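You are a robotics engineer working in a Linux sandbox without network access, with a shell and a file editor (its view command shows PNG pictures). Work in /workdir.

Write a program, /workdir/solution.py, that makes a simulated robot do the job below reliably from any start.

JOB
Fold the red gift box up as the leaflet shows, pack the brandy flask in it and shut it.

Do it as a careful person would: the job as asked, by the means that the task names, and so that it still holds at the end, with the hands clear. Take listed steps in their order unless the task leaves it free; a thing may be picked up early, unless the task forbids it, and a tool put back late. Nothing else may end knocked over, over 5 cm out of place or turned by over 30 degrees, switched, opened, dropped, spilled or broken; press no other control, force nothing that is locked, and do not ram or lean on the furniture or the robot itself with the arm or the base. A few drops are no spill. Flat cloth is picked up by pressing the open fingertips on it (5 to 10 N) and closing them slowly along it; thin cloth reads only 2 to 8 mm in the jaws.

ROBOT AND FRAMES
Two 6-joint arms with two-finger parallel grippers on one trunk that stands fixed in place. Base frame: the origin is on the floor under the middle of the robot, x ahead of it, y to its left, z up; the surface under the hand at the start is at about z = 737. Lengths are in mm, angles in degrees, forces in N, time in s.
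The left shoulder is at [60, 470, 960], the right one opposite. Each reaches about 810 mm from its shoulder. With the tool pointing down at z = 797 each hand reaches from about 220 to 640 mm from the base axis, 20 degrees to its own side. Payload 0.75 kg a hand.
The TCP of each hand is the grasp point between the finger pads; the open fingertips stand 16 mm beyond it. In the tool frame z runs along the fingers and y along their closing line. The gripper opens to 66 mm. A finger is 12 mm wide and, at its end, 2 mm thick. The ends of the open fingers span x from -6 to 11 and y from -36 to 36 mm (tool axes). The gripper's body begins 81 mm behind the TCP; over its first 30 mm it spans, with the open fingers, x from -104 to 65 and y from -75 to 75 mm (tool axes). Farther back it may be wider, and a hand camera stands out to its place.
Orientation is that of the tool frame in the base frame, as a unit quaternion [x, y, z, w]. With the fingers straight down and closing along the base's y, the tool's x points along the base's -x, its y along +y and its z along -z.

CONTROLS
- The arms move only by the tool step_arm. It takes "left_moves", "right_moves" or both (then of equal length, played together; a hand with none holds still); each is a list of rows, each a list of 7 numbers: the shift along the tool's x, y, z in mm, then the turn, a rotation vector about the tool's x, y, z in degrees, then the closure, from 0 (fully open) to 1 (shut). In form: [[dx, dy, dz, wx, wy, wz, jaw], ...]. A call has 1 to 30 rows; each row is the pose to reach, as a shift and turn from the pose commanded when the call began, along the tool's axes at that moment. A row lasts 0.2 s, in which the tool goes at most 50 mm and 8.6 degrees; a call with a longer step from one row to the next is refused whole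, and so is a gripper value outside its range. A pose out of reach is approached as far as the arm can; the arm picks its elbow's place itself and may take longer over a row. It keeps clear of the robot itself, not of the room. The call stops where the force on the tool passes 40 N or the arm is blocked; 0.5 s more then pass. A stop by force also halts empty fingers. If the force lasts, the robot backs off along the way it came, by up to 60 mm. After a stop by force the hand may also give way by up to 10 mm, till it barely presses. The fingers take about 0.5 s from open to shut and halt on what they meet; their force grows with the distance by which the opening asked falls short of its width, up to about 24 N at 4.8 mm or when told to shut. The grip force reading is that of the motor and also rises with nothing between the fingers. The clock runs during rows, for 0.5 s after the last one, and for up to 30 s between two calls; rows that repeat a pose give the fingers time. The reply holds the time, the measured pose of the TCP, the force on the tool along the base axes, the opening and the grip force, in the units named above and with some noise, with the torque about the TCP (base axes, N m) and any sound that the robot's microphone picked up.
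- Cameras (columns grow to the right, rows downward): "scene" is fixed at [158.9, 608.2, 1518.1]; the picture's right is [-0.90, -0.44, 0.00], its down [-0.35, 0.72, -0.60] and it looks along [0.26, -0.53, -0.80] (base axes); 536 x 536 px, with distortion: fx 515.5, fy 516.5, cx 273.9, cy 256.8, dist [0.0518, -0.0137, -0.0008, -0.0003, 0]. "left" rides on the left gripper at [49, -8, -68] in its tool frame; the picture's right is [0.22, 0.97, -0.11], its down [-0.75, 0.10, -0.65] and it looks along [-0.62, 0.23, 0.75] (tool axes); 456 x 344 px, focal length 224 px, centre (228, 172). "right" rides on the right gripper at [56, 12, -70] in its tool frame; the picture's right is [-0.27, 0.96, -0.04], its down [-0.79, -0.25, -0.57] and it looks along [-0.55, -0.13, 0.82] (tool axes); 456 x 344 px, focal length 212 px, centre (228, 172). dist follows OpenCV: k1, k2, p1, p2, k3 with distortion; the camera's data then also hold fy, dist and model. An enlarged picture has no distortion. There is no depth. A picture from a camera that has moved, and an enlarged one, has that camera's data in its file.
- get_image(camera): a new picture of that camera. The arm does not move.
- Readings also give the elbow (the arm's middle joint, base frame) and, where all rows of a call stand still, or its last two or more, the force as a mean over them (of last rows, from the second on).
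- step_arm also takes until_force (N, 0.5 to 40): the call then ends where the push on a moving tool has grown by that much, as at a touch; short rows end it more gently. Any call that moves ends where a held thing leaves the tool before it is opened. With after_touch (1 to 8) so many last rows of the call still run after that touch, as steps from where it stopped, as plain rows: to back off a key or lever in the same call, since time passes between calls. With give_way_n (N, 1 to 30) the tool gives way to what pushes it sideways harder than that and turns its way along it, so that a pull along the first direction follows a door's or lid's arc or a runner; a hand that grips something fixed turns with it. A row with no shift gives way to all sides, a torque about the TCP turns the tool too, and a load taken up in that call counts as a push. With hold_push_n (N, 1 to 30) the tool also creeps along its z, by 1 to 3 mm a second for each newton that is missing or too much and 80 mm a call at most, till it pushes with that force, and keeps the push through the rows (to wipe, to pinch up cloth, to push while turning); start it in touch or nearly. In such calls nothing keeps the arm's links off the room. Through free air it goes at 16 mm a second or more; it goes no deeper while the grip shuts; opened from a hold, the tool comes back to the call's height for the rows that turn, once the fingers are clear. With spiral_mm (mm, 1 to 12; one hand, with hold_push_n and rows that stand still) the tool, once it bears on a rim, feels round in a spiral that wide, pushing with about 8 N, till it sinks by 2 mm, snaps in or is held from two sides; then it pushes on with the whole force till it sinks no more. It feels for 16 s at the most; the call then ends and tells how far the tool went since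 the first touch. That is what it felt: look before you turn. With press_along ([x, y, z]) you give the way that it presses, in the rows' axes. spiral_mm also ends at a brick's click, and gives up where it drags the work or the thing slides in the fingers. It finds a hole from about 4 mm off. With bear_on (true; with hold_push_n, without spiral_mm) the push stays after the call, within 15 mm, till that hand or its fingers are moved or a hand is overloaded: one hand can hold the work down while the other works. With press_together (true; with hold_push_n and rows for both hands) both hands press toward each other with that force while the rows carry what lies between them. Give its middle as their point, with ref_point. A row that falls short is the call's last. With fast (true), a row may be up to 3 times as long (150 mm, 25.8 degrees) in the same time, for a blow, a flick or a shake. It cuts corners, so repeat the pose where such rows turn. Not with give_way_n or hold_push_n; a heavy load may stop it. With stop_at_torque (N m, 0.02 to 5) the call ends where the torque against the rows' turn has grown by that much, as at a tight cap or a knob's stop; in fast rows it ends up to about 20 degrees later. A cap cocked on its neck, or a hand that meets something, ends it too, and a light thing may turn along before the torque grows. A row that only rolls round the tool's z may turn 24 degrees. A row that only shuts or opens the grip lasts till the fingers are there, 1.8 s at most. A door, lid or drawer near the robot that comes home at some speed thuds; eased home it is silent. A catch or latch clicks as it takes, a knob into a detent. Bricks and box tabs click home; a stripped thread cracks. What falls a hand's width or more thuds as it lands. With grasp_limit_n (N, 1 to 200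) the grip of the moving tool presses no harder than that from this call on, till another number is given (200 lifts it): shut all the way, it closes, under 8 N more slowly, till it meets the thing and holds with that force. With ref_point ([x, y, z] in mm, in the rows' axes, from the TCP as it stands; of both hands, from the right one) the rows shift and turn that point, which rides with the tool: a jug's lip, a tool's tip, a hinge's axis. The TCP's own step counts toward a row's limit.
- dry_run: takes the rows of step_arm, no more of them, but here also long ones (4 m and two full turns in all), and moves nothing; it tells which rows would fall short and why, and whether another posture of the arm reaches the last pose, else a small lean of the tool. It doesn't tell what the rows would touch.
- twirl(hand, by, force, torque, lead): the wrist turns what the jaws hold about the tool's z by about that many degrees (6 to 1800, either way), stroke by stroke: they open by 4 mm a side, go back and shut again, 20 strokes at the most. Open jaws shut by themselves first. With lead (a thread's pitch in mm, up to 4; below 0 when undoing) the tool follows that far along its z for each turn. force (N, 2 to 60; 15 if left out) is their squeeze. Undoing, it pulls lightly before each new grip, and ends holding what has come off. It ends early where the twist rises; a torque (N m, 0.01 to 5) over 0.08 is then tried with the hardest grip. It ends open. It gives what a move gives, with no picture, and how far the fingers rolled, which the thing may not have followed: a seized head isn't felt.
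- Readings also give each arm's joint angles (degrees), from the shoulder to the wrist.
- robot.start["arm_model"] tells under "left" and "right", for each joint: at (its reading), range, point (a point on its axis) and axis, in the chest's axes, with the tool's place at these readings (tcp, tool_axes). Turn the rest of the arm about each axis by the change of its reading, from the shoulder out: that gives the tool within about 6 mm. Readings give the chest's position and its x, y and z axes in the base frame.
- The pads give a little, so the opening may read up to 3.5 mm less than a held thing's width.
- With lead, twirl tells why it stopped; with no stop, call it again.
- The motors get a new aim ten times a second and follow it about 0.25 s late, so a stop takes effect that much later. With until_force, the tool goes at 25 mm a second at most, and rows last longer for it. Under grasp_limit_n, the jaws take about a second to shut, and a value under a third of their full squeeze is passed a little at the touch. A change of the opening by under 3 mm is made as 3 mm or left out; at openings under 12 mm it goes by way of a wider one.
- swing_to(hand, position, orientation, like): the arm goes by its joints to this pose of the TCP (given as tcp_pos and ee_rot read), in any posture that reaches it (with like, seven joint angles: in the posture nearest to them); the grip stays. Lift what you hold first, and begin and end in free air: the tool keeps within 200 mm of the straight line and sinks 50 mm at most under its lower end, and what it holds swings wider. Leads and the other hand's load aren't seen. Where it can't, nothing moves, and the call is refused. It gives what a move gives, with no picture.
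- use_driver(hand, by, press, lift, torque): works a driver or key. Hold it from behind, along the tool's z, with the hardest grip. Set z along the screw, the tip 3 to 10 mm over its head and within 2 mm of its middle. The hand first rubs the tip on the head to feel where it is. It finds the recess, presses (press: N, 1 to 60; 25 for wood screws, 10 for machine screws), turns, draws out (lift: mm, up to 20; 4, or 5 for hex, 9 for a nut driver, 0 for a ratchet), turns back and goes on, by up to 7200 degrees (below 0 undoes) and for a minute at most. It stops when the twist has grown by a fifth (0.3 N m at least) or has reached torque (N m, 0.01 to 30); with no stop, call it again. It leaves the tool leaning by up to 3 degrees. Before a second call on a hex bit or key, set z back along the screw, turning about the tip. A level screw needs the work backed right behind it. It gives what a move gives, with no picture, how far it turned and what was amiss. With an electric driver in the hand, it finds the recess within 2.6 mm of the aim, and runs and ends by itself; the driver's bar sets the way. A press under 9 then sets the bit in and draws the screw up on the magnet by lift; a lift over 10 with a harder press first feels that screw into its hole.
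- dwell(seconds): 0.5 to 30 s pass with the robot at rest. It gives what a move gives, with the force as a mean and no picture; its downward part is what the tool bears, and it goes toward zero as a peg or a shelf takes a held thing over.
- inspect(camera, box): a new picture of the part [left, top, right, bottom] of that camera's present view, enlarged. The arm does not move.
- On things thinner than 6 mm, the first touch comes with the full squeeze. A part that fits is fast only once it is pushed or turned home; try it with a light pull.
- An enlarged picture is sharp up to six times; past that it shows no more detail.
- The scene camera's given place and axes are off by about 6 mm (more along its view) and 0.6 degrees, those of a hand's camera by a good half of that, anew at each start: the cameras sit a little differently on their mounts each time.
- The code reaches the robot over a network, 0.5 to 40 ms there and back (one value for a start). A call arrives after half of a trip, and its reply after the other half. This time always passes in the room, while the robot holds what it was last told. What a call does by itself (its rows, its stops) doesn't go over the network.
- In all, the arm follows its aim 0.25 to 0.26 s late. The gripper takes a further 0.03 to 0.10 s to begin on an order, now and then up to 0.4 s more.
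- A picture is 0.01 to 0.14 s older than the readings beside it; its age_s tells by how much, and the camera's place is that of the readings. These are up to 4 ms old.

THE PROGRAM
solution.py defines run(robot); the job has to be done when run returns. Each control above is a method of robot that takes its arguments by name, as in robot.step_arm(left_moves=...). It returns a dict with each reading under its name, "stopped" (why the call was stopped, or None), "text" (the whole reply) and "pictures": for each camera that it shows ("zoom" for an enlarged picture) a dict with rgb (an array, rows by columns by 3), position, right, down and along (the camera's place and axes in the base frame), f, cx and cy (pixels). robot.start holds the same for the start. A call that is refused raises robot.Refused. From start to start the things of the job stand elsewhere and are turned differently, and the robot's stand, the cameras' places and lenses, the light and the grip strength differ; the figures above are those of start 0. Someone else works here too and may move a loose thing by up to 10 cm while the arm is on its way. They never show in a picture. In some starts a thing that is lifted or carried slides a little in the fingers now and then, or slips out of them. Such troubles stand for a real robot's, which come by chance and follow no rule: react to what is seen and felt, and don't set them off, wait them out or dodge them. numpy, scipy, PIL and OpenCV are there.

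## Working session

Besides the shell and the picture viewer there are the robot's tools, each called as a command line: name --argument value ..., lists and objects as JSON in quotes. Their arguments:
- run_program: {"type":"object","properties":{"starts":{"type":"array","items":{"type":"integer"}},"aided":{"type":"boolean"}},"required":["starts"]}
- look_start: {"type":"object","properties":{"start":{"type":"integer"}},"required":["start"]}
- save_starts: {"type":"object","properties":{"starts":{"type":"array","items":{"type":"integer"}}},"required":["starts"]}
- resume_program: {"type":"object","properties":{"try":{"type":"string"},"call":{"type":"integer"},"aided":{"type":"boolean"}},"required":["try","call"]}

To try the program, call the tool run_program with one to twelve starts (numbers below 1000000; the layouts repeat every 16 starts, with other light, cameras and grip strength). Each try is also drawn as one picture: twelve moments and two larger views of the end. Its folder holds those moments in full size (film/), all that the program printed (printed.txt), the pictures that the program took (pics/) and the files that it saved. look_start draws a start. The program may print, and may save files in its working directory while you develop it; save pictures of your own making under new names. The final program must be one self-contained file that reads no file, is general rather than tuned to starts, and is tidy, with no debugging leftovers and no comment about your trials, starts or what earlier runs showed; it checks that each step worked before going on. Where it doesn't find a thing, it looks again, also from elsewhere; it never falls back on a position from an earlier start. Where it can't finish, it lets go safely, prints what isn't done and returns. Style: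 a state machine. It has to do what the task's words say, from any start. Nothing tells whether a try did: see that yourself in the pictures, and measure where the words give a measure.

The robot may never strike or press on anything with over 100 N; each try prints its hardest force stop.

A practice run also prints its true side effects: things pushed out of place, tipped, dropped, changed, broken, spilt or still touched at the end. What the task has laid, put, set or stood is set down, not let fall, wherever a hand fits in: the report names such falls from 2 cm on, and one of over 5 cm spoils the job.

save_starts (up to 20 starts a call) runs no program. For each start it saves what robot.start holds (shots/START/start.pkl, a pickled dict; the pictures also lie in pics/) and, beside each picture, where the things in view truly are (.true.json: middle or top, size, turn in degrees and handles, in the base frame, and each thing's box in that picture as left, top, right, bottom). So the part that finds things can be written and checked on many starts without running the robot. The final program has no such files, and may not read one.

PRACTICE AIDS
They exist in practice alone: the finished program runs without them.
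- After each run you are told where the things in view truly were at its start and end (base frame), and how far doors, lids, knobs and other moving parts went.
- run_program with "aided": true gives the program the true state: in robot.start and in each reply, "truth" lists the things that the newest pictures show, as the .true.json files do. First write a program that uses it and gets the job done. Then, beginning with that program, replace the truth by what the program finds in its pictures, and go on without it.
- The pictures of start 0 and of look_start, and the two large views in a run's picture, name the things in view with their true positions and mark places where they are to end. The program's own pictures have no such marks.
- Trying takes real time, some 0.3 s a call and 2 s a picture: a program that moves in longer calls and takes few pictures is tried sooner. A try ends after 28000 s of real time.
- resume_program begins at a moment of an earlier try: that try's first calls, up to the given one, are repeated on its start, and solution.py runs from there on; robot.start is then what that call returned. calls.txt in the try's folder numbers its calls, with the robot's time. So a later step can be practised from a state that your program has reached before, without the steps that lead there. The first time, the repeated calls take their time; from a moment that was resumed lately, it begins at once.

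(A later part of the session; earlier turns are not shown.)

```bash
cd /workdir; cat st.sh lg.sh; ls runs/076_start3 runs/076_start3/film
```

```text
# bash st.sh RUN_startN FROM TO : rows of full.txt
awk -v a=$2 -v b=$3 '/^[0-9]/{n=$1} n>=a&&n<=b' runs/$1/full.txt | grep -v "^#\|look\|N.\]$" | sed 's/stopped in //; s/; the commanded.*//; s/the force on the tool passed its limit//' | cut -c1-${4:-125}
n=$(ls -d runs/* | tail -1 | cut -c6-8); for d in runs/${1:-$n}_start${2:-*}; do echo "== $d"; grep -v "left the tool\|N'\]$" $d/log.txt | sed 's/stops so far: [0-9]*, the hardest at//; s/(the readings are.*//; s/the force on the tool passed its limit//' | cut -c1-170 | awk '/^#/{printf "%s %s; ", $1, $NF; next} {print}'; echo; done
runs/076_start3:
calls.txt
film
film.png
full.txt
log.txt
looks.pkl
mark_0.pkl
mark_103.pkl
mark_104.pkl
mark_120.pkl
mark_162.pkl
mark_206.pkl
mark_243.pkl
mark_283.pkl
mark_326.pkl
mark_411.pkl
mark_502.pkl
mark_85.pkl
pics
printed.txt
sheet.png
solution.py

runs/076_start3/film:
00_0s.png
01_40s.png
02_82s.png
03_127s.png
04_183s.png
05_255s.png
06_407s.png
07_574s.png
08_761s.png
09_898s.png
10_1052s.png
11_1186s.png
```

```bash
cd /workdir && bash st.sh 076_start3 283 300 170; echo; bash st.sh 076_start14 263 280 170
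```

```text
284 hold+14 [2 1 0] t0 l -54,31,27 g2 F10
285 ready+1 [2 1 0] t0 l -54,31,27 g2 F11 r -15,197,115 g66 F8
286 kink_side+9 [2 1 0] t0 l -54,31,27 g2 F10 r -17,195,42 g66 F7
287 kink_side+10 ro=59 [2 3 0] t0 l -53,33,27 g2 F14 r -15,86,58 g66 F9
288 kink_side+12 rbe=93 ri=17 ro=88 rt=63 [2 3 0] t0 l -53,33,27 g2 F12 r -17,7,85 g40 F10
289 kink_side+12 rbe=89 ro=-0 rt=125 [2 3 0] t0 l -53,33,27 g2 F11 r -17,74,55 g39 F9
290 kink_side+15 [2 3 0] t0 l -53,33,27 g2 F11 r -17,74,55 g39 F8
291 kink_side+16 ri=7 ro=19 rt=74 [2 3 0] t0 l -53,33,27 g2 F11 r -14,138,134 g66 F11
292 ready+1 [2 3 0] t0 l -53,33,27 g2 F11 r -13,136,129 g66 F6
293 raise_side+5 [2 3 0] t0 l -53,33,27 g2 F12 r -15,131,47 g66 F7
294 raise_side+6 ro=57 rt=63 [6 8 0] t0 l -50,38,26 g2 F16 r -14,82,61 g66 F18
295 roll_side+3 front=93 ri=16 rt=80 [ 9 11 3] t6 l -49,39,26 g2 F15 r -12,77,52 g58 F4
296 roll_side+4 front=89 rbe=119 ri=107 ro=73 rt=6 [ 9 10 2] t0 l -48,38,26 g2 F13 r -2,69,38 g48 F16
297 latch_side+7 back=76 [ 9 10 2] t0 l -48,38,26 g2 F13 r -2,69,38 g48 F17
298 latch_side+8 rbe=122 [8 8 1] t0 l -48,38,26 g2 F12 r -5,70,38 g48 F13
  TROUBLE 298 ['<lambda>', 'fold_side', 'latch_side'] the right inner wall did not roll over
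300 withdraw+4 back=79 rbe=131 ro=78 [7 8 0] t0 l -49,38,26 g2 F14 r -7,68,37 g48 F9

264 hold+14 [ 1 -1 0] t0 l -53,38,25 g2 F12
265 ready+1 [ 1 -1 0] t0 l -53,38,25 g2 F11 r -16,204,117 g66 F7
266 kink_side+9 [ 1 -1 0] t0 l -53,38,25 g2 F12 r -18,201,41 g66 F7
267 kink_side+10 ro=64 [-0 0 0] t0 l -53,39,25 g2 F13 r -16,92,57 g66 F9
268 kink_side+12 rbe=95 ri=14 ro=88 rt=67 [-0 0 0] t0 l -53,39,24 g2 F12 r -18,13,84 g39 F9
269 kink_side+12 rbe=91 ro=-0 rt=132 [-0 0 0] t0 l -53,39,24 g2 F12 r -18,82,53 g39 F8
270 kink_side+15 rt=136 [-0 0 0] t0 l -53,39,24 g2 F12 r -17,83,51 g39 F5
271 kink_side+16 ri=5 ro=20 rt=79 [-0 0 0] t0 l -53,39,24 g2 F13 r -13,145,135 g66 F9
272 ready+1 [-0 0 0] t0 l -53,39,24 g2 F11 r -14,142,130 g66 F5
273 raise_side+5 [-0 0 0] t0 l -53,39,24 g2 F13 r -15,136,47 g66 F8
274 raise_side+6 ro=51 rt=77 [4 5 0] t0 l -49,44,24 g2 F18 r -13,93,57 g65 F18
275 roll_side+3 ri=10 ro=55 rt=91 [7 8 2] t4 l -49,44,24 g2 F15 r -12,85,50 g57 F9
276 roll_side+4 back=78 rbe=129 ri=116 ro=80 rt=-5 [6 7 1] t0 l -48,44,24 g2 F12 r -5,72,37 g47 F15
277 latch_side+7 [6 7 1] t0 l -48,44,24 g2 F15 r -5,72,37 g47 F15
278 latch_side+8 [5 5 0] t0 l -49,43,24 g2 F12 r -8,73,37 g47 F14
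  TROUBLE 278 ['<lambda>', 'fold_side', 'latch_side'] the right inner wall did not roll over
280 withdraw+4 back=83 rbe=143 ro=85 [4 4 0] t0 l -49,43,24 g2 F14 r -10,71,37 g47 F10
```

```bash
cd /workdir && for s in 2 9 12 13; do bash lg.sh 076 $s | grep -v "^ *look"; done; cat dev.py
```

```text
== runs/076_start2
#0 things; box [349. 243. 744.] 19 [178. 110.  55.] flask (array([ 525., -232.]), -20) leaf [665. 170.] -7 edge 210
#69 table; #88 table; #89 blank;    look0 NO FIT
#105 blank;    look3 err [180   2] [ 3. -0. -0.]
#141 walls; #185 ears;    look8 err [121   7] [3. 0. 0.]
#222 ears; #262 side;   TEXT 297 ['heard: click']
#312 side;    look16 err [110  14] [3. 1. 1.]
  TROUBLE 346 ['<lambda>', 'fold_side', 'latch_side'] the left inner wall did not roll over
#367 side;    look19 err [96 23] [2. 4. 0.]
  TEXT 394 ['heard: click']
#409 tuck;    look23 err [112  12] [ 3. -1.  0.]
#428 wing; #442 wing;    look25 err [152  15] [3. 1. 0.]
#476 flask;    look28 err [158  16] [3. 0. 0.] rw:54/58
#509 flask; #510 in;    look29 err [115  16] [2. 4. 0.]
#570 lid; #610 None; 
== runs/076_start9
#0 things; box [355. 177. 736.] -44 [178. 110.  51.] flask (array([ 285., -142.]), -30) leaf [595. 155.] -7 edge 210
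#81 table; #100 table; #101 blank;    look0 NO FIT
#119 blank; #160 walls; #201 ears; #240 ears;    look13 err [195  15] [ 1.  2. -0.] lfe:94/90
#281 side;   TEXT 303 ['heard: click']
#319 side;    look15 err [226  18] [ 1.  2. -0.] tuck:5/1 lfe:94/90
  TEXT 354 ['heard: click']
#368 tuck; #387 wing; #401 wing; #434 flask; #467 flask; #468 in;    look27 err [210  23] [ 1.  2. -0.] tuck:66/91
#529 lid; #567 None; 
== runs/076_start12
#0 things; box [405. 159. 736.] 24 [180. 105.  53.] flask (array([ 465., -225.]), -20) leaf [705. 175.] 3 edge 275
#81 table; #101 table; #102 blank; #112 blank;    look1 NO FIT
#129 blank; #180 walls; #225 ears; #271 ears;    look14 err [164  27] [ 1. -1.  1.] lfe:74/88
#311 side;   TEXT 334 ['heard: click']
  TROUBLE 355 ['<lambda>', 'fold_side', 'look'] the box was not recognised
#373 side;    look21 NO FIT
  TROUBLE 391 ['<lambda>', 'fold_side', 'hold', 'look'] the box was not recognised
#400 side;    look25 NO FIT
  TROUBLE 442 ['<lambda>', 'fold_side', 'hold', 'look'] the box was not recognised
#467 side; 
== runs/076_start13
#0 things; box [328. 137. 741.] -15 [184. 100.  52.] flask (array([ 278., -198.]), 50) leaf [605. 115.] -4 edge 190
#85 table; #104 table; #105 blank; #140 walls; #181 ears; #217 ears; #257 side;   TROUBLE 298 ['<lambda>', 'fold_side'] the right side wall did not click home
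#312 side;    look14 err [160   3] [-1. -0. -0.] ro:19/10 ri:73/5
  TEXT 343 ['heard: click']
#357 side;   TEXT 392 ['heard: click']
#408 tuck; #426 wing; #440 wing;    look22 err [104   4] [-0. -1. -1.] tuck:63/72
#473 flask; #506 flask; #507 in;    look26 err [183   8] [-1.  1. -1.] tuck:60/71
#566 lid;    look34 err [62  3] [-2. -0. -1.] rw:62/88
#611 None; 


# ---- development hooks
import pickle, base64, traceback, sys, copy, zlib, io
np.set_printoptions(precision=0,suppress=True,linewidth=200)
LOG=open('log.txt','w'); FULL=open('full.txt','w')
def log(*a): print(*a,file=LOG,flush=True); print(*a,file=FULL,flush=True)
TRUTH={'front wall':'front','back wall':'back','lid':'lid','tuck flap':'tuck'}
for _h in HANDS: TRUTH.update({f'{_h} {a}':f'{_h} {b}' for a,b in (('front ear','front ear'),('back ear','back ear'),('lid wing','wing'),('outer wall','outer'),('wall top','top'),('inner wall','inner'))})
ab=lambda n:''.join(w[0] for w in n.split()) if ' ' in n else n
class _U(pickle.Unpickler):
    def persistent_load(s,n): return globals()[n]
class _P(pickle.Pickler):
    def persistent_id(s,o): return o.__name__ if isinstance(o,type) and o.__name__ in('Box','Arm','Eye','View','Place','Way','Grip','Rig') else None
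def dumps(o): f=io.BytesIO(); _P(f).dump(o); return zlib.compress(f.getvalue())
def loads(b): return _U(io.BytesIO(zlib.decompress(b))).load()
class Counting:
    def __init__(s,r,n=0): s.r=r; s.n=n; s.start=r.start; s.Refused=r.Refused; s.pics=0
    def __getattr__(s,k):
        def f(**a):
            s.n+=1; rep=getattr(s.r,k)(**a); s.pics+=k in('get_image','inspect')
            ex=[l[:170] for l in rep['text'].split('\n') if l and not l.startswith(('left_','right_','chest','time','left joints','right joints'))]
            if ex and k not in('get_image','inspect'): log('  TEXT',s.n,ex)
            return rep
        return f
class Dev(Job):
    shots=[]; looks=[]; gauge=None; known={}
    def hook(s):
        call=s.rig.call
        def logged(name,**a):
            r=call(name,**a); T,A=s.truth(); s.known={**s.known,**A,**{k:T[k] for k in('','brandy flask') if k in T}}
            if name in('step_arm','dwell') and a.get('seconds',9)>.5:
                f=sys._getframe(1)
                while isinstance(f.f_locals.get('self'),Rig) or f.f_code.co_name in('go','go_both','roll'): f=f.f_back
                if f.f_code.co_name not in('tour','rest','face'): print(s.rig.robot.n,f'{f.f_code.co_name}+{f.f_lineno-f.f_code.co_firstlineno}',s.status(),file=FULL,flush=True)
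            return r
        s.rig.call=logged
    def truth(s):
        T={t['name'].replace('red gift box','').strip():t for t in s.rig.reading.get('truth',[])}
        return T,{TRUTH[n]:t['now'] for n,t in T.items() if n in TRUTH}
    def true_place(s,t,yaw=90):
        o,c,d=s.gauge; return (*(o+rz(d)@(t['centre']-c))[:2],float(wrap(t['yaw']+yaw+d)))
    def status(s):
        T,A=s.truth(); b=T.get(''); old=s.__dict__.setdefault('shown',{}); new={n:a for n,a in A.items() if abs(a-old.get(n,0))>2.5}; old.update(new)
        d=f"{np.array(s.true_place(b))-[*s.box.origin[:2],s.box.yaw]} t{b['tilt']}" if b and s.gauge else ''
        return ' '.join([*(f"{ab(n)}={a:.0f}" for n,a in sorted(new.items())),' '.join(d.replace('.','').split()),
            *[h[0]+" "+",".join(f"{v:.0f}" for v in (s.rig.now(h).tip-s.rig.aim(h).tip)@s.box.side_axes(h))+f" g{s.rig.gap(h):.0f}" for h in HANDS if False],
            *[h[0]+" "+",".join(f"{v:.0f}" for v in s.box.local(h,s.rig.now(h).tip))+f" g{s.rig.gap(h):.0f} F{norm(np.array(s.rig.reading[h+'_ft_force'])):.0f}" for h in HANDS if s.box and s.box.local(h,s.rig.now(h).tip)[2]<215]])
    def survey(s):
        super().survey(); b=s.known.get('')
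        if b: s.gauge=(s.box.origin.copy(),np.array(b['centre']),s.box.yaw-b['yaw']-90)
        log('box',s.box.origin,round(s.box.yaw),s.box.size,'flask',s.flask and (s.flask.origin[:2],s.flask.yaw),'leaf',s.leaflet.origin[:2],s.leaflet.yaw,'edge',5*np.argmax(s.table[:,130]>0))
        s.first_views=[]
    def measure(s,views,ex):
        t=s.box.moved(*s.true_place(s.known[''])).folded(ex) if s.gauge and '' in s.known else None
        if t: t.angles.update({k:v for k,v in s.known.items() if k in TRUTH.values() and (k in s.truth()[1] or abs(v-t.angles.get(k,0))<25)})
        s.looks.append((s.state,s.rig.robot.pics,[(n,v.joints) for v in views for n,e in s.eyes.items() if e is v.eye],{h:(s.rig.joints(h),s.rig.gap(h)) for h in HANDS},s.box.folded(ex),(ex,list(s.loose)),copy.deepcopy(t),list(s.truth()[1])))
        open('looks.pkl','wb').write(dumps((s.eyes,s.looks)))
        b=super().measure(views,ex); g=b and agreement(views,b); n=len(s.looks)-1
        if b is None: log(f'   look{n} NO FIT')
        elif t:
            e=np.r_[b.origin[:2]-t.origin[:2],b.yaw-t.yaw]; bad=[f'{ab(k)}:{b.angles[k]:.0f}/{v:.0f}' for k,v in s.truth()[1].items() if k in s.loose and abs(v-b.angles[k])>(8 if 'inner' in k else 4)]
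            (log if bad or np.abs(e).max()>3 else partial(print,file=FULL))(f'   look{n} err',g,e,*bad)
        else: print(f'   look{n}',g,b.origin[:2],round(b.yaw),*[f'{ab(k)}={v:.0f}' for k,v in b.angles.items() if abs(v-s.box.angles[k])>3 or k in ex],file=FULL,flush=True)
        return t if USE_TRUTH else b
    def snap(s,tag):
        v=s.picture('scene',s.box.origin+[0,0,50]+BLOCK_GRID*[110,150,50]); im=cv2.resize(v.rgb[...,::-1],(320,320),interpolation=cv2.INTER_AREA); o=(255*(im/255)**.8).astype('uint8').copy()
        cv2.putText(o,tag,(4,16),0,.5,(255,0,0),2); s.shots.append(o)
        S=s.shots+[o*0]*(-len(s.shots)%5); cv2.imwrite('sheet.png',np.vstack([np.hstack(S[i:i+5]) for i in range(0,len(S),5)]))
    def mark(s):
        d={k:v for k,v in s.__dict__.items() if k!='rig'}
        open(f'mark_{s.rig.robot.n}.pkl','wb').write(dumps((s.rig.robot.n,d,s.rig.arms))); log(f'#{s.rig.robot.n}',s.state)
def run(robot):
    if RESUME: j=Dev.__new__(Dev); j.rig=Rig(Counting(robot)); j.rig.robot.n,d,j.rig.arms=loads(base64.b64decode(RESUME)); j.__dict__.update(d)
    else: j=Dev(Counting(robot)); j.state=next(iter(STATES))
    j.hook()
    try:
        for _ in range(40):
            j.mark()
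            if j.state in(None,STOP) or j.visits[j.state]>=MOST_VISITS or len(TROUBLES)>=MAXT: break
            state=j.state; j.advance()
            if j.box: j.snap(state)
    except Exception: log([l.strip().split(', in ')[-1] for l in traceback.format_exc().split(chr(10)) if ", in " in l][1:],traceback.format_exc().split(chr(10))[-2]); j.snap('error')
TROUBLES=[]
def _wrap(f):
    def g(j):
        try: return f(j)
        except Trouble as t:
            TROUBLES.append(t); log('  TROUBLE',j.rig.robot.n,[l.strip().split(', in ')[-1] for l in traceback.format_exc().split(chr(10)) if ", in " in l][1:5],str(t)[:110]); j.snap('trouble'); raise
    return g
for _k in STATES: STATES[_k]=_wrap(STATES[_k])
```

```bash
cd /workdir; for s in 2 3 4 5 7 9 10 11 12 13 14 15; do echo "== $s $(grep -m1 '^box' runs/076_start$s/log.txt | cut -c1-48)"; grep -h "kink_side+16\|raise_side+6\|roll_side" runs/076_start$s/full.txt | grep -v TROUBLE | cut -c1-130 | head -12; done
```

```text
== 2 box [349. 243. 744.] 19 [178. 110.  55.] flask (
270 kink_side+16 ri=9 ro=17 rt=70 [-2 12 -1] t0 l -55,35,34 g2 F7 r -15,141,135 g66 F10
273 raise_side+6 ro=77 [-2 12 -1] t0 l -55,35,34 g2 F6 r -24,72,70 g57 F9
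274 roll_side+3 rt=80 [-2 12 -1] t0 l -55,35,34 g2 F6 r -23,70,56 g43 F5
275 roll_side+4 rbe=89 ri=103 ro=89 rt=47 [-2 12 -1] t0 l -55,35,34 g2 F5 r -14,70,29 g35 F9
339 kink_side+16 li=7 lt=73 [-3 -1 -1] t0 l -14,140,137 g66 F10 r -56,33,29 g2 F14
342 raise_side+6 li=12 lo=54 lt=62 [ 1 -4 -1] t0 l -14,88,60 g66 F18 r -51,36,29 g2 F18
343 roll_side+3 li=15 lt=79 [ 4 -7 -3] t4 l -11,81,52 g58 F8 r -51,36,29 g2 F16
344 roll_side+4 lbe=122 lfe=105 li=100 lo=61 lt=21 [ 4 -6 -3] t0 l -2,83,34 g49 F29 r -50,36,29 g2 F15
386 raise_side+6 lo=88 [-2 -1 -1] t0 l -23,73,68 g57 F10 r -55,31,29 g2 F14
387 roll_side+3 [-2 -1 -1] t0 l -22,71,55 g42 F6 r -55,31,29 g2 F13
388 roll_side+4 lfe=89 li=87 lt=71 [-2 -1 -1] t0 l -12,81,20 g36 F9 r -55,31,29 g2 F14
== 3 box [278. 200. 742.] 15 [176. 106.  54.] flask (
291 kink_side+16 ri=7 ro=19 rt=74 [2 3 0] t0 l -53,33,27 g2 F11 r -14,138,134 g66 F11
294 raise_side+6 ro=57 rt=63 [6 8 0] t0 l -50,38,26 g2 F16 r -14,82,61 g66 F18
295 roll_side+3 front=93 ri=16 rt=80 [ 9 11 3] t6 l -49,39,26 g2 F15 r -12,77,52 g58 F4
296 roll_side+4 front=89 rbe=119 ri=107 ro=73 rt=6 [ 9 10 2] t0 l -48,38,26 g2 F13 r -2,69,38 g48 F16
351 raise_side+6 rbe=92 ro=90 [2 1 0] t0 l -54,33,28 g2 F11 r -21,72,69 g57 F10
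352 roll_side+3 [2 1 0] t0 l -53,33,28 g2 F10 r -19,71,55 g43 F5
353 roll_side+4 rbe=89 ri=101 rt=52 [ 2 -0 0] t0 l -53,33,28 g2 F3 r -10,77,21 g34 F6
354 roll_side+4 ri=98 [ 2 -0 0] t0 l -53,32,28 g2 F14 r -9,75,20 g34 F4
445 raise_side+6 back=80 rfe=92 ro=90 [2 0 0] t0 l -53,32,27 g2 F18 r -21,72,68 g57 F10
446 roll_side+3 [2 0 0] t0 l -53,32,27 g2 F19 r -20,71,53 g43 F6
447 roll_side+4 ri=97 rt=58 [2 0 0] t0 l -53,32,27 g2 F19 r -9,79,20 g34 F8
== 4 box [289.  98. 743.] -8 [195. 111.  48.] flask (
276 kink_side+16 ri=8 ro=18 rt=77 [1 1 0] t0 l -55,43,20 g2 F15 r -14,143,122 g66 F10
279 raise_side+6 rbe=104 ro=91 rt=72 [2 1 0] t0 l -55,43,20 g2 F15 r -22,81,63 g57 F10
280 roll_side+3 ri=11 [2 2 0] t0 l -55,43,20 g2 F15 r -22,80,48 g42 F6
281 roll_side+4 rbe=91 ri=89 rt=55 [2 2 0] t0 l -55,43,20 g2 F15 r -12,82,18 g37 F7
333 kink_side+16 li=6 lo=18 lt=78 [ 1 -1 0] t0 l -14,143,123 g66 F9 r -56,44,21 g2 F14
336 raise_side+6 lo=89 [ 1 -1 0] t0 l -23,81,62 g57 F9 r -55,43,20 g2 F14
337 roll_side+3 [ 1 -1 0] t0 l -21,81,48 g43 F4 r -55,43,20 g2 F15
338 roll_side+4 li=56 lt=99 [ 1 -1 0] t0 l -12,88,15 g34 F9 r -55,43,20 g2 F13
== 5 box [342. 131. 747.] 36 [180. 101.  45.] flask (
352 kink_side+16 ri=8 ro=17 rt=77 [-0 0 0] t0 l -51,35,18 g2 F15 r -14,133,118 g66 F9
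355 raise_side+6 rbe=98 ro=88 rt=71 [1 0 0] t0 l -51,34,18 g2 F14 r -19,75,59 g57 F11
356 roll_side+3 rbe=101 ri=11 rt=69 [1 0 0] t0 l -51,34,18 g2 F13 r -18,72,46 g42 F8
357 roll_side+4 back=76 rbe=89 ri=91 rt=56 [1 0 0] t0 l -51,34,18 g2 F13 r -9,76,14 g34 F10
405 kink_side+16 li=7 lo=17 lt=75 [ 0 -1 0] t0 l -14,132,118 g66 F10 r -51,38,17 g2 F12
408 raise_side+6 lbe=89 lo=90 [ 0 -2 0] t0 l -19,73,60 g57 F10 r -51,38,17 g2 F12
409 roll_side+3 [ 0 -2 0] t0 l -18,72,46 g43 F6 r -51,38,17 g2 F13
410 roll_side+4 lfe=89 li=54 lt=99 [ 1 -2 0] t0 l -8,79,12 g34 F7 r -51,38,17 g2 F12
== 7 box [258.   5. 743.] -40 [185.  94.  48.] flask 
308 kink_side+16 rbe=79 ri=7 ro=17 rt=78 [4 1 2] t0 l -45,37,6 g2 F17 r -14,138,123 g66 F10
311 raise_side+6 rbe=104 ro=91 rt=73 [4 1 1] t0 l -45,37,6 g2 F15 r -15,75,63 g57 F9
312 roll_side+3 rbe=102 ri=11 [4 1 1] t0 l -45,37,6 g2 F17 r -14,74,48 g42 F7
313 roll_side+4 back=75 rbe=92 ri=89 rt=59 [4 1 1] t0 l -45,37,6 g2 F17 r -4,78,19 g36 F10
367 kink_side+16 lfe=90 li=9 lt=64 [-0 0 -0] t0 l -15,138,124 g66 F9 r -47,35,21 g2 F14
370 raise_side+6 lo=90 [ 1 -1 -1] t0 l -14,77,62 g57 F10 r -46,36,21 g2 F15
371 roll_side+3 lt=71 [ 2 -1 -1] t0 l -14,75,48 g43 F7 r -46,36,21 g2 F15
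372 roll_side+4 li=51 lt=99 [ 2 -1 -1] t0 l -4,81,15 g37 F9 r -46,36,21 g2 F14
== 9 box [355. 177. 736.] -44 [178. 110.  51.] flask 
289 kink_side+16 rfe=89 ri=8 ro=16 rt=78 [ 0 -2 0] t0 l -55,33,22 g2 F15 r -15,137,129 g66 F9
292 raise_side+6 rbe=104 rfe=93 ro=91 rt=73 [ 1 -2 0] t0 l -55,33,22 g2 F15 r -22,74,65 g57 F11
293 roll_side+3 rfe=90 [ 1 -2 0] t0 l -55,33,22 g2 F17 r -21,72,51 g43 F6
294 roll_side+4 rbe=89 ri=91 rt=55 [ 1 -2 0] t0 l -55,33,22 g2 F15 r -12,75,22 g35 F8
346 kink_side+16 li=7 lo=19 lt=77 [-0 -2 -0] t0 l -15,137,130 g66 F10 r -56,34,25 g2 F12
349 raise_side+6 lo=90 [ 1 -2 -0] t0 l -23,72,65 g57 F9 r -55,34,25 g2 F12
350 roll_side+3 [ 1 -2 -0] t0 l -20,72,51 g43 F5 r -55,34,25 g2 F11
351 roll_side+4 li=54 lt=99 [ 1 -2 -0] t0 l -12,77,18 g34 F9 r -55,34,25 g2 F12
== 10 box [321. 102. 732.] 42 [178. 105.  47.] flask (
300 kink_side+16 ri=6 ro=20 rt=78 [-0 2 -0] t0 l -55,34,10 g4 F12 r -13,134,121 g66 F9
303 raise_side+6 rbe=96 ro=87 rt=73 [-0 2 -0] t0 l -55,34,10 g4 F11 r -22,74,61 g57 F11
304 roll_side+3 rbe=99 ri=10 [-0 2 1] t0 l -54,34,10 g4 F12 r -19,71,47 g42 F4
305 roll_side+4 rbe=90 ri=89 rt=58 [-0 2 1] t0 l -54,34,10 g4 F11 r -10,74,17 g37 F8
354 kink_side+16 li=7 lo=19 lt=79 [0 0 0] t0 l -15,133,121 g66 F10 r -54,34,19 g2 F14
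357 raise_side+6 lo=91 [ 1 -1 -1] t0 l -20,74,61 g57 F11 r -53,35,19 g2 F14
358 roll_side+3 [ 1 -1 -1] t0 l -19,72,47 g42 F7 r -53,35,19 g2 F15
359 roll_side+4 lfe=89 li=53 lt=99 [ 1 -1 -1] t0 l -9,78,15 g37 F9 r -53,35,19 g2 F14
== 11 box [347. 142. 743.] -4 [194.  92.  48.] flask (
290 kink_side+16 front=90 ri=5 ro=25 rt=68 [ 1 -1 0] t0 l -45,41,15 g2 F14 r -13,141,123 g66 F10
293 raise_side+6 rbe=98 rfe=98 ro=91 rt=63 [ 2 -0 0] t0 l -44,41,15 g2 F14 r -14,82,62 g57 F11
294 roll_side+3 back=76 rfe=95 ri=14 rt=67 [ 3 -0 1] t0 l -43,41,14 g2 F15 r -12,80,48 g43 F8
295 roll_side+4 rbe=90 ri=88 rt=62 [ 3 -0 1] t0 l -43,41,14 g2 F14 r -4,84,15 g35 F6
344 kink_side+16 li=1 lt=81 [-1 -0 -0] t0 l -15,141,123 g66 F10 r -47,43,19 g2 F15
347 raise_side+6 lbe=90 lo=90 [-1 -1 -0] t0 l -15,80,62 g56 F9 r -46,43,19 g2 F14
348 roll_side+3 [-1 -1 -0] t0 l -13,79,48 g42 F6 r -46,43,19 g2 F13
349 roll_side+4 lfe=89 li=55 lt=99 [-1 -1 -0] t0 l -3,87,15 g34 F9 r -46,43,19 g2 F15
== 12 box [405. 159. 736.] 24 [180. 105.  53.] flask (
319 kink_side+16 ri=7 ro=17 rt=75 [-0 2 0] t0 l -52,35,27 g2 F11 r -15,140,134 g66 F10
322 raise_side+6 rbe=94 ro=88 rt=66 [-0 3 0] t0 l -52,35,27 g2 F11 r -21,73,68 g56 F9
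323 roll_side+3 ri=12 [-0 3 0] t0 l -52,35,27 g2 F11 r -19,71,55 g42 F5
324 roll_side+4 rbe=89 ri=91 rt=58 [-0 3 0] t0 l -52,35,27 g2 F12 r -10,74,24 g35 F8
== 13 box [328. 137. 741.] -15 [184. 100.  52.] flask 
265 kink_side+16 front=90 rfe=73 ri=4 rt=68 [ 1 -6 -1] t0 l -50,33,22 g2 F9 r -15,141,131 g66 F9
268 raise_side+6 rfe=108 ri=9 ro=4 rt=121 [ 1 -6 -1] t0 l -50,33,22 g2 F8 r -20,72,69 g57 F9
269 roll_side+3 rfe=103 ri=5 ro=9 rt=75 [ 1 -6 -1] t0 l -50,33,22 g2 F10 r -16,70,54 g42 F6
270 roll_side+4 rfe=91 [ 1 -6 -1] t0 l -50,33,22 g2 F9 r -4,85,18 g34 F9
331 raise_side+6 rbe=100 ro=90 rt=68 [1 1 0] t0 l -51,38,24 g2 F9 r -18,75,68 g57 F10
332 roll_side+3 ri=10 [1 1 0] t0 l -51,38,24 g2 F9 r -16,73,54 g43 F5
333 roll_side+4 rbe=89 ri=89 rt=59 [1 1 0] t0 l -50,38,24 g2 F9 r -6,77,23 g34 F7
384 kink_side+16 li=7 lt=78 [ 0 -1 -0] t0 l -16,141,130 g66 F10 r -50,38,26 g2 F14
387 raise_side+6 lo=90 [ 1 -1 -0] t0 l -17,75,67 g57 F9 r -50,38,26 g2 F13
388 roll_side+3 [ 1 -2 -0] t0 l -15,74,52 g43 F6 r -50,38,26 g2 F14
389 roll_side+4 li=54 lt=99 [ 1 -2 -0] t0 l -6,80,19 g34 F8 r -50,38,26 g2 F13
== 14 box [370.  99. 745.] 0 [189. 106.  54.] flask (a
271 kink_side+16 ri=5 ro=20 rt=79 [-0 0 0] t0 l -53,39,24 g2 F13 r -13,145,135 g66 F9
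274 raise_side+6 ro=51 rt=77 [4 5 0] t0 l -49,44,24 g2 F18 r -13,93,57 g65 F18
275 roll_side+3 ri=10 ro=55 rt=91 [7 8 2] t4 l -49,44,24 g2 F15 r -12,85,50 g57 F9
276 roll_side+4 back=78 rbe=129 ri=116 ro=80 rt=-5 [6 7 1] t0 l -48,44,24 g2 F12 r -5,72,37 g47 F15
312 raise_side+6 back=79 rfe=92 ro=90 [1 0 1] t0 l -51,40,27 g2 F8 r -20,79,70 g57 F10
313 roll_side+3 [2 0 1] t0 l -51,40,27 g2 F9 r -18,77,55 g42 F6
314 roll_side+4 rfe=89 ri=100 rt=55 [2 0 1] t0 l -51,40,27 g2 F10 r -8,85,21 g37 F8
381 raise_side+6 back=80 rbe=91 rfe=92 ro=90 [2 0 1] t0 l -52,36,27 g2 F9 r -20,79,69 g57 F10
382 roll_side+3 [3 1 1] t0 l -51,36,27 g2 F10 r -18,77,55 g42 F6
383 roll_side+4 rfe=89 ri=99 rt=57 [3 1 1] t0 l -51,36,27 g2 F10 r -9,85,21 g34 F9
== 15 box [319. 116. 739.] 4 [191.  98.  45.] flask (a
301 kink_side+16 ri=9 ro=18 rt=77 [ 0 -0 -0] t0 l -49,40,18 g2 F16 r -16,138,115 g66 F10
304 raise_side+6 rbe=104 ro=90 rt=73 [ 0 -0 -0] t0 l -49,40,18 g2 F15 r -17,79,59 g57 F10
305 roll_side+3 [ 0 -0 -0] t0 l -49,40,18 g2 F15 r -17,78,44 g42 F6
306 roll_side+4 rbe=92 ri=89 rt=57 [ 0 -0 -0] t0 l -49,40,18 g2 F14 r -8,81,13 g36 F10
354 kink_side+16 lbe=83 li=7 lo=18 lt=79 [-1 -1 1] t0 l -14,137,117 g66 F9 r -49,42,19 g2 F11
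357 raise_side+6 lbe=90 lo=90 [ 0 -2 0] t0 l -17,79,60 g56 F11 r -49,42,19 g2 F10
358 roll_side+3 [ 0 -2 0] t0 l -16,78,46 g42 F5 r -49,42,19 g2 F11
359 roll_side+4 lfe=89 li=54 lt=98 [ 0 -2 0] t0 l -6,85,12 g36 F8 r -49,42,19 g2 F11
```

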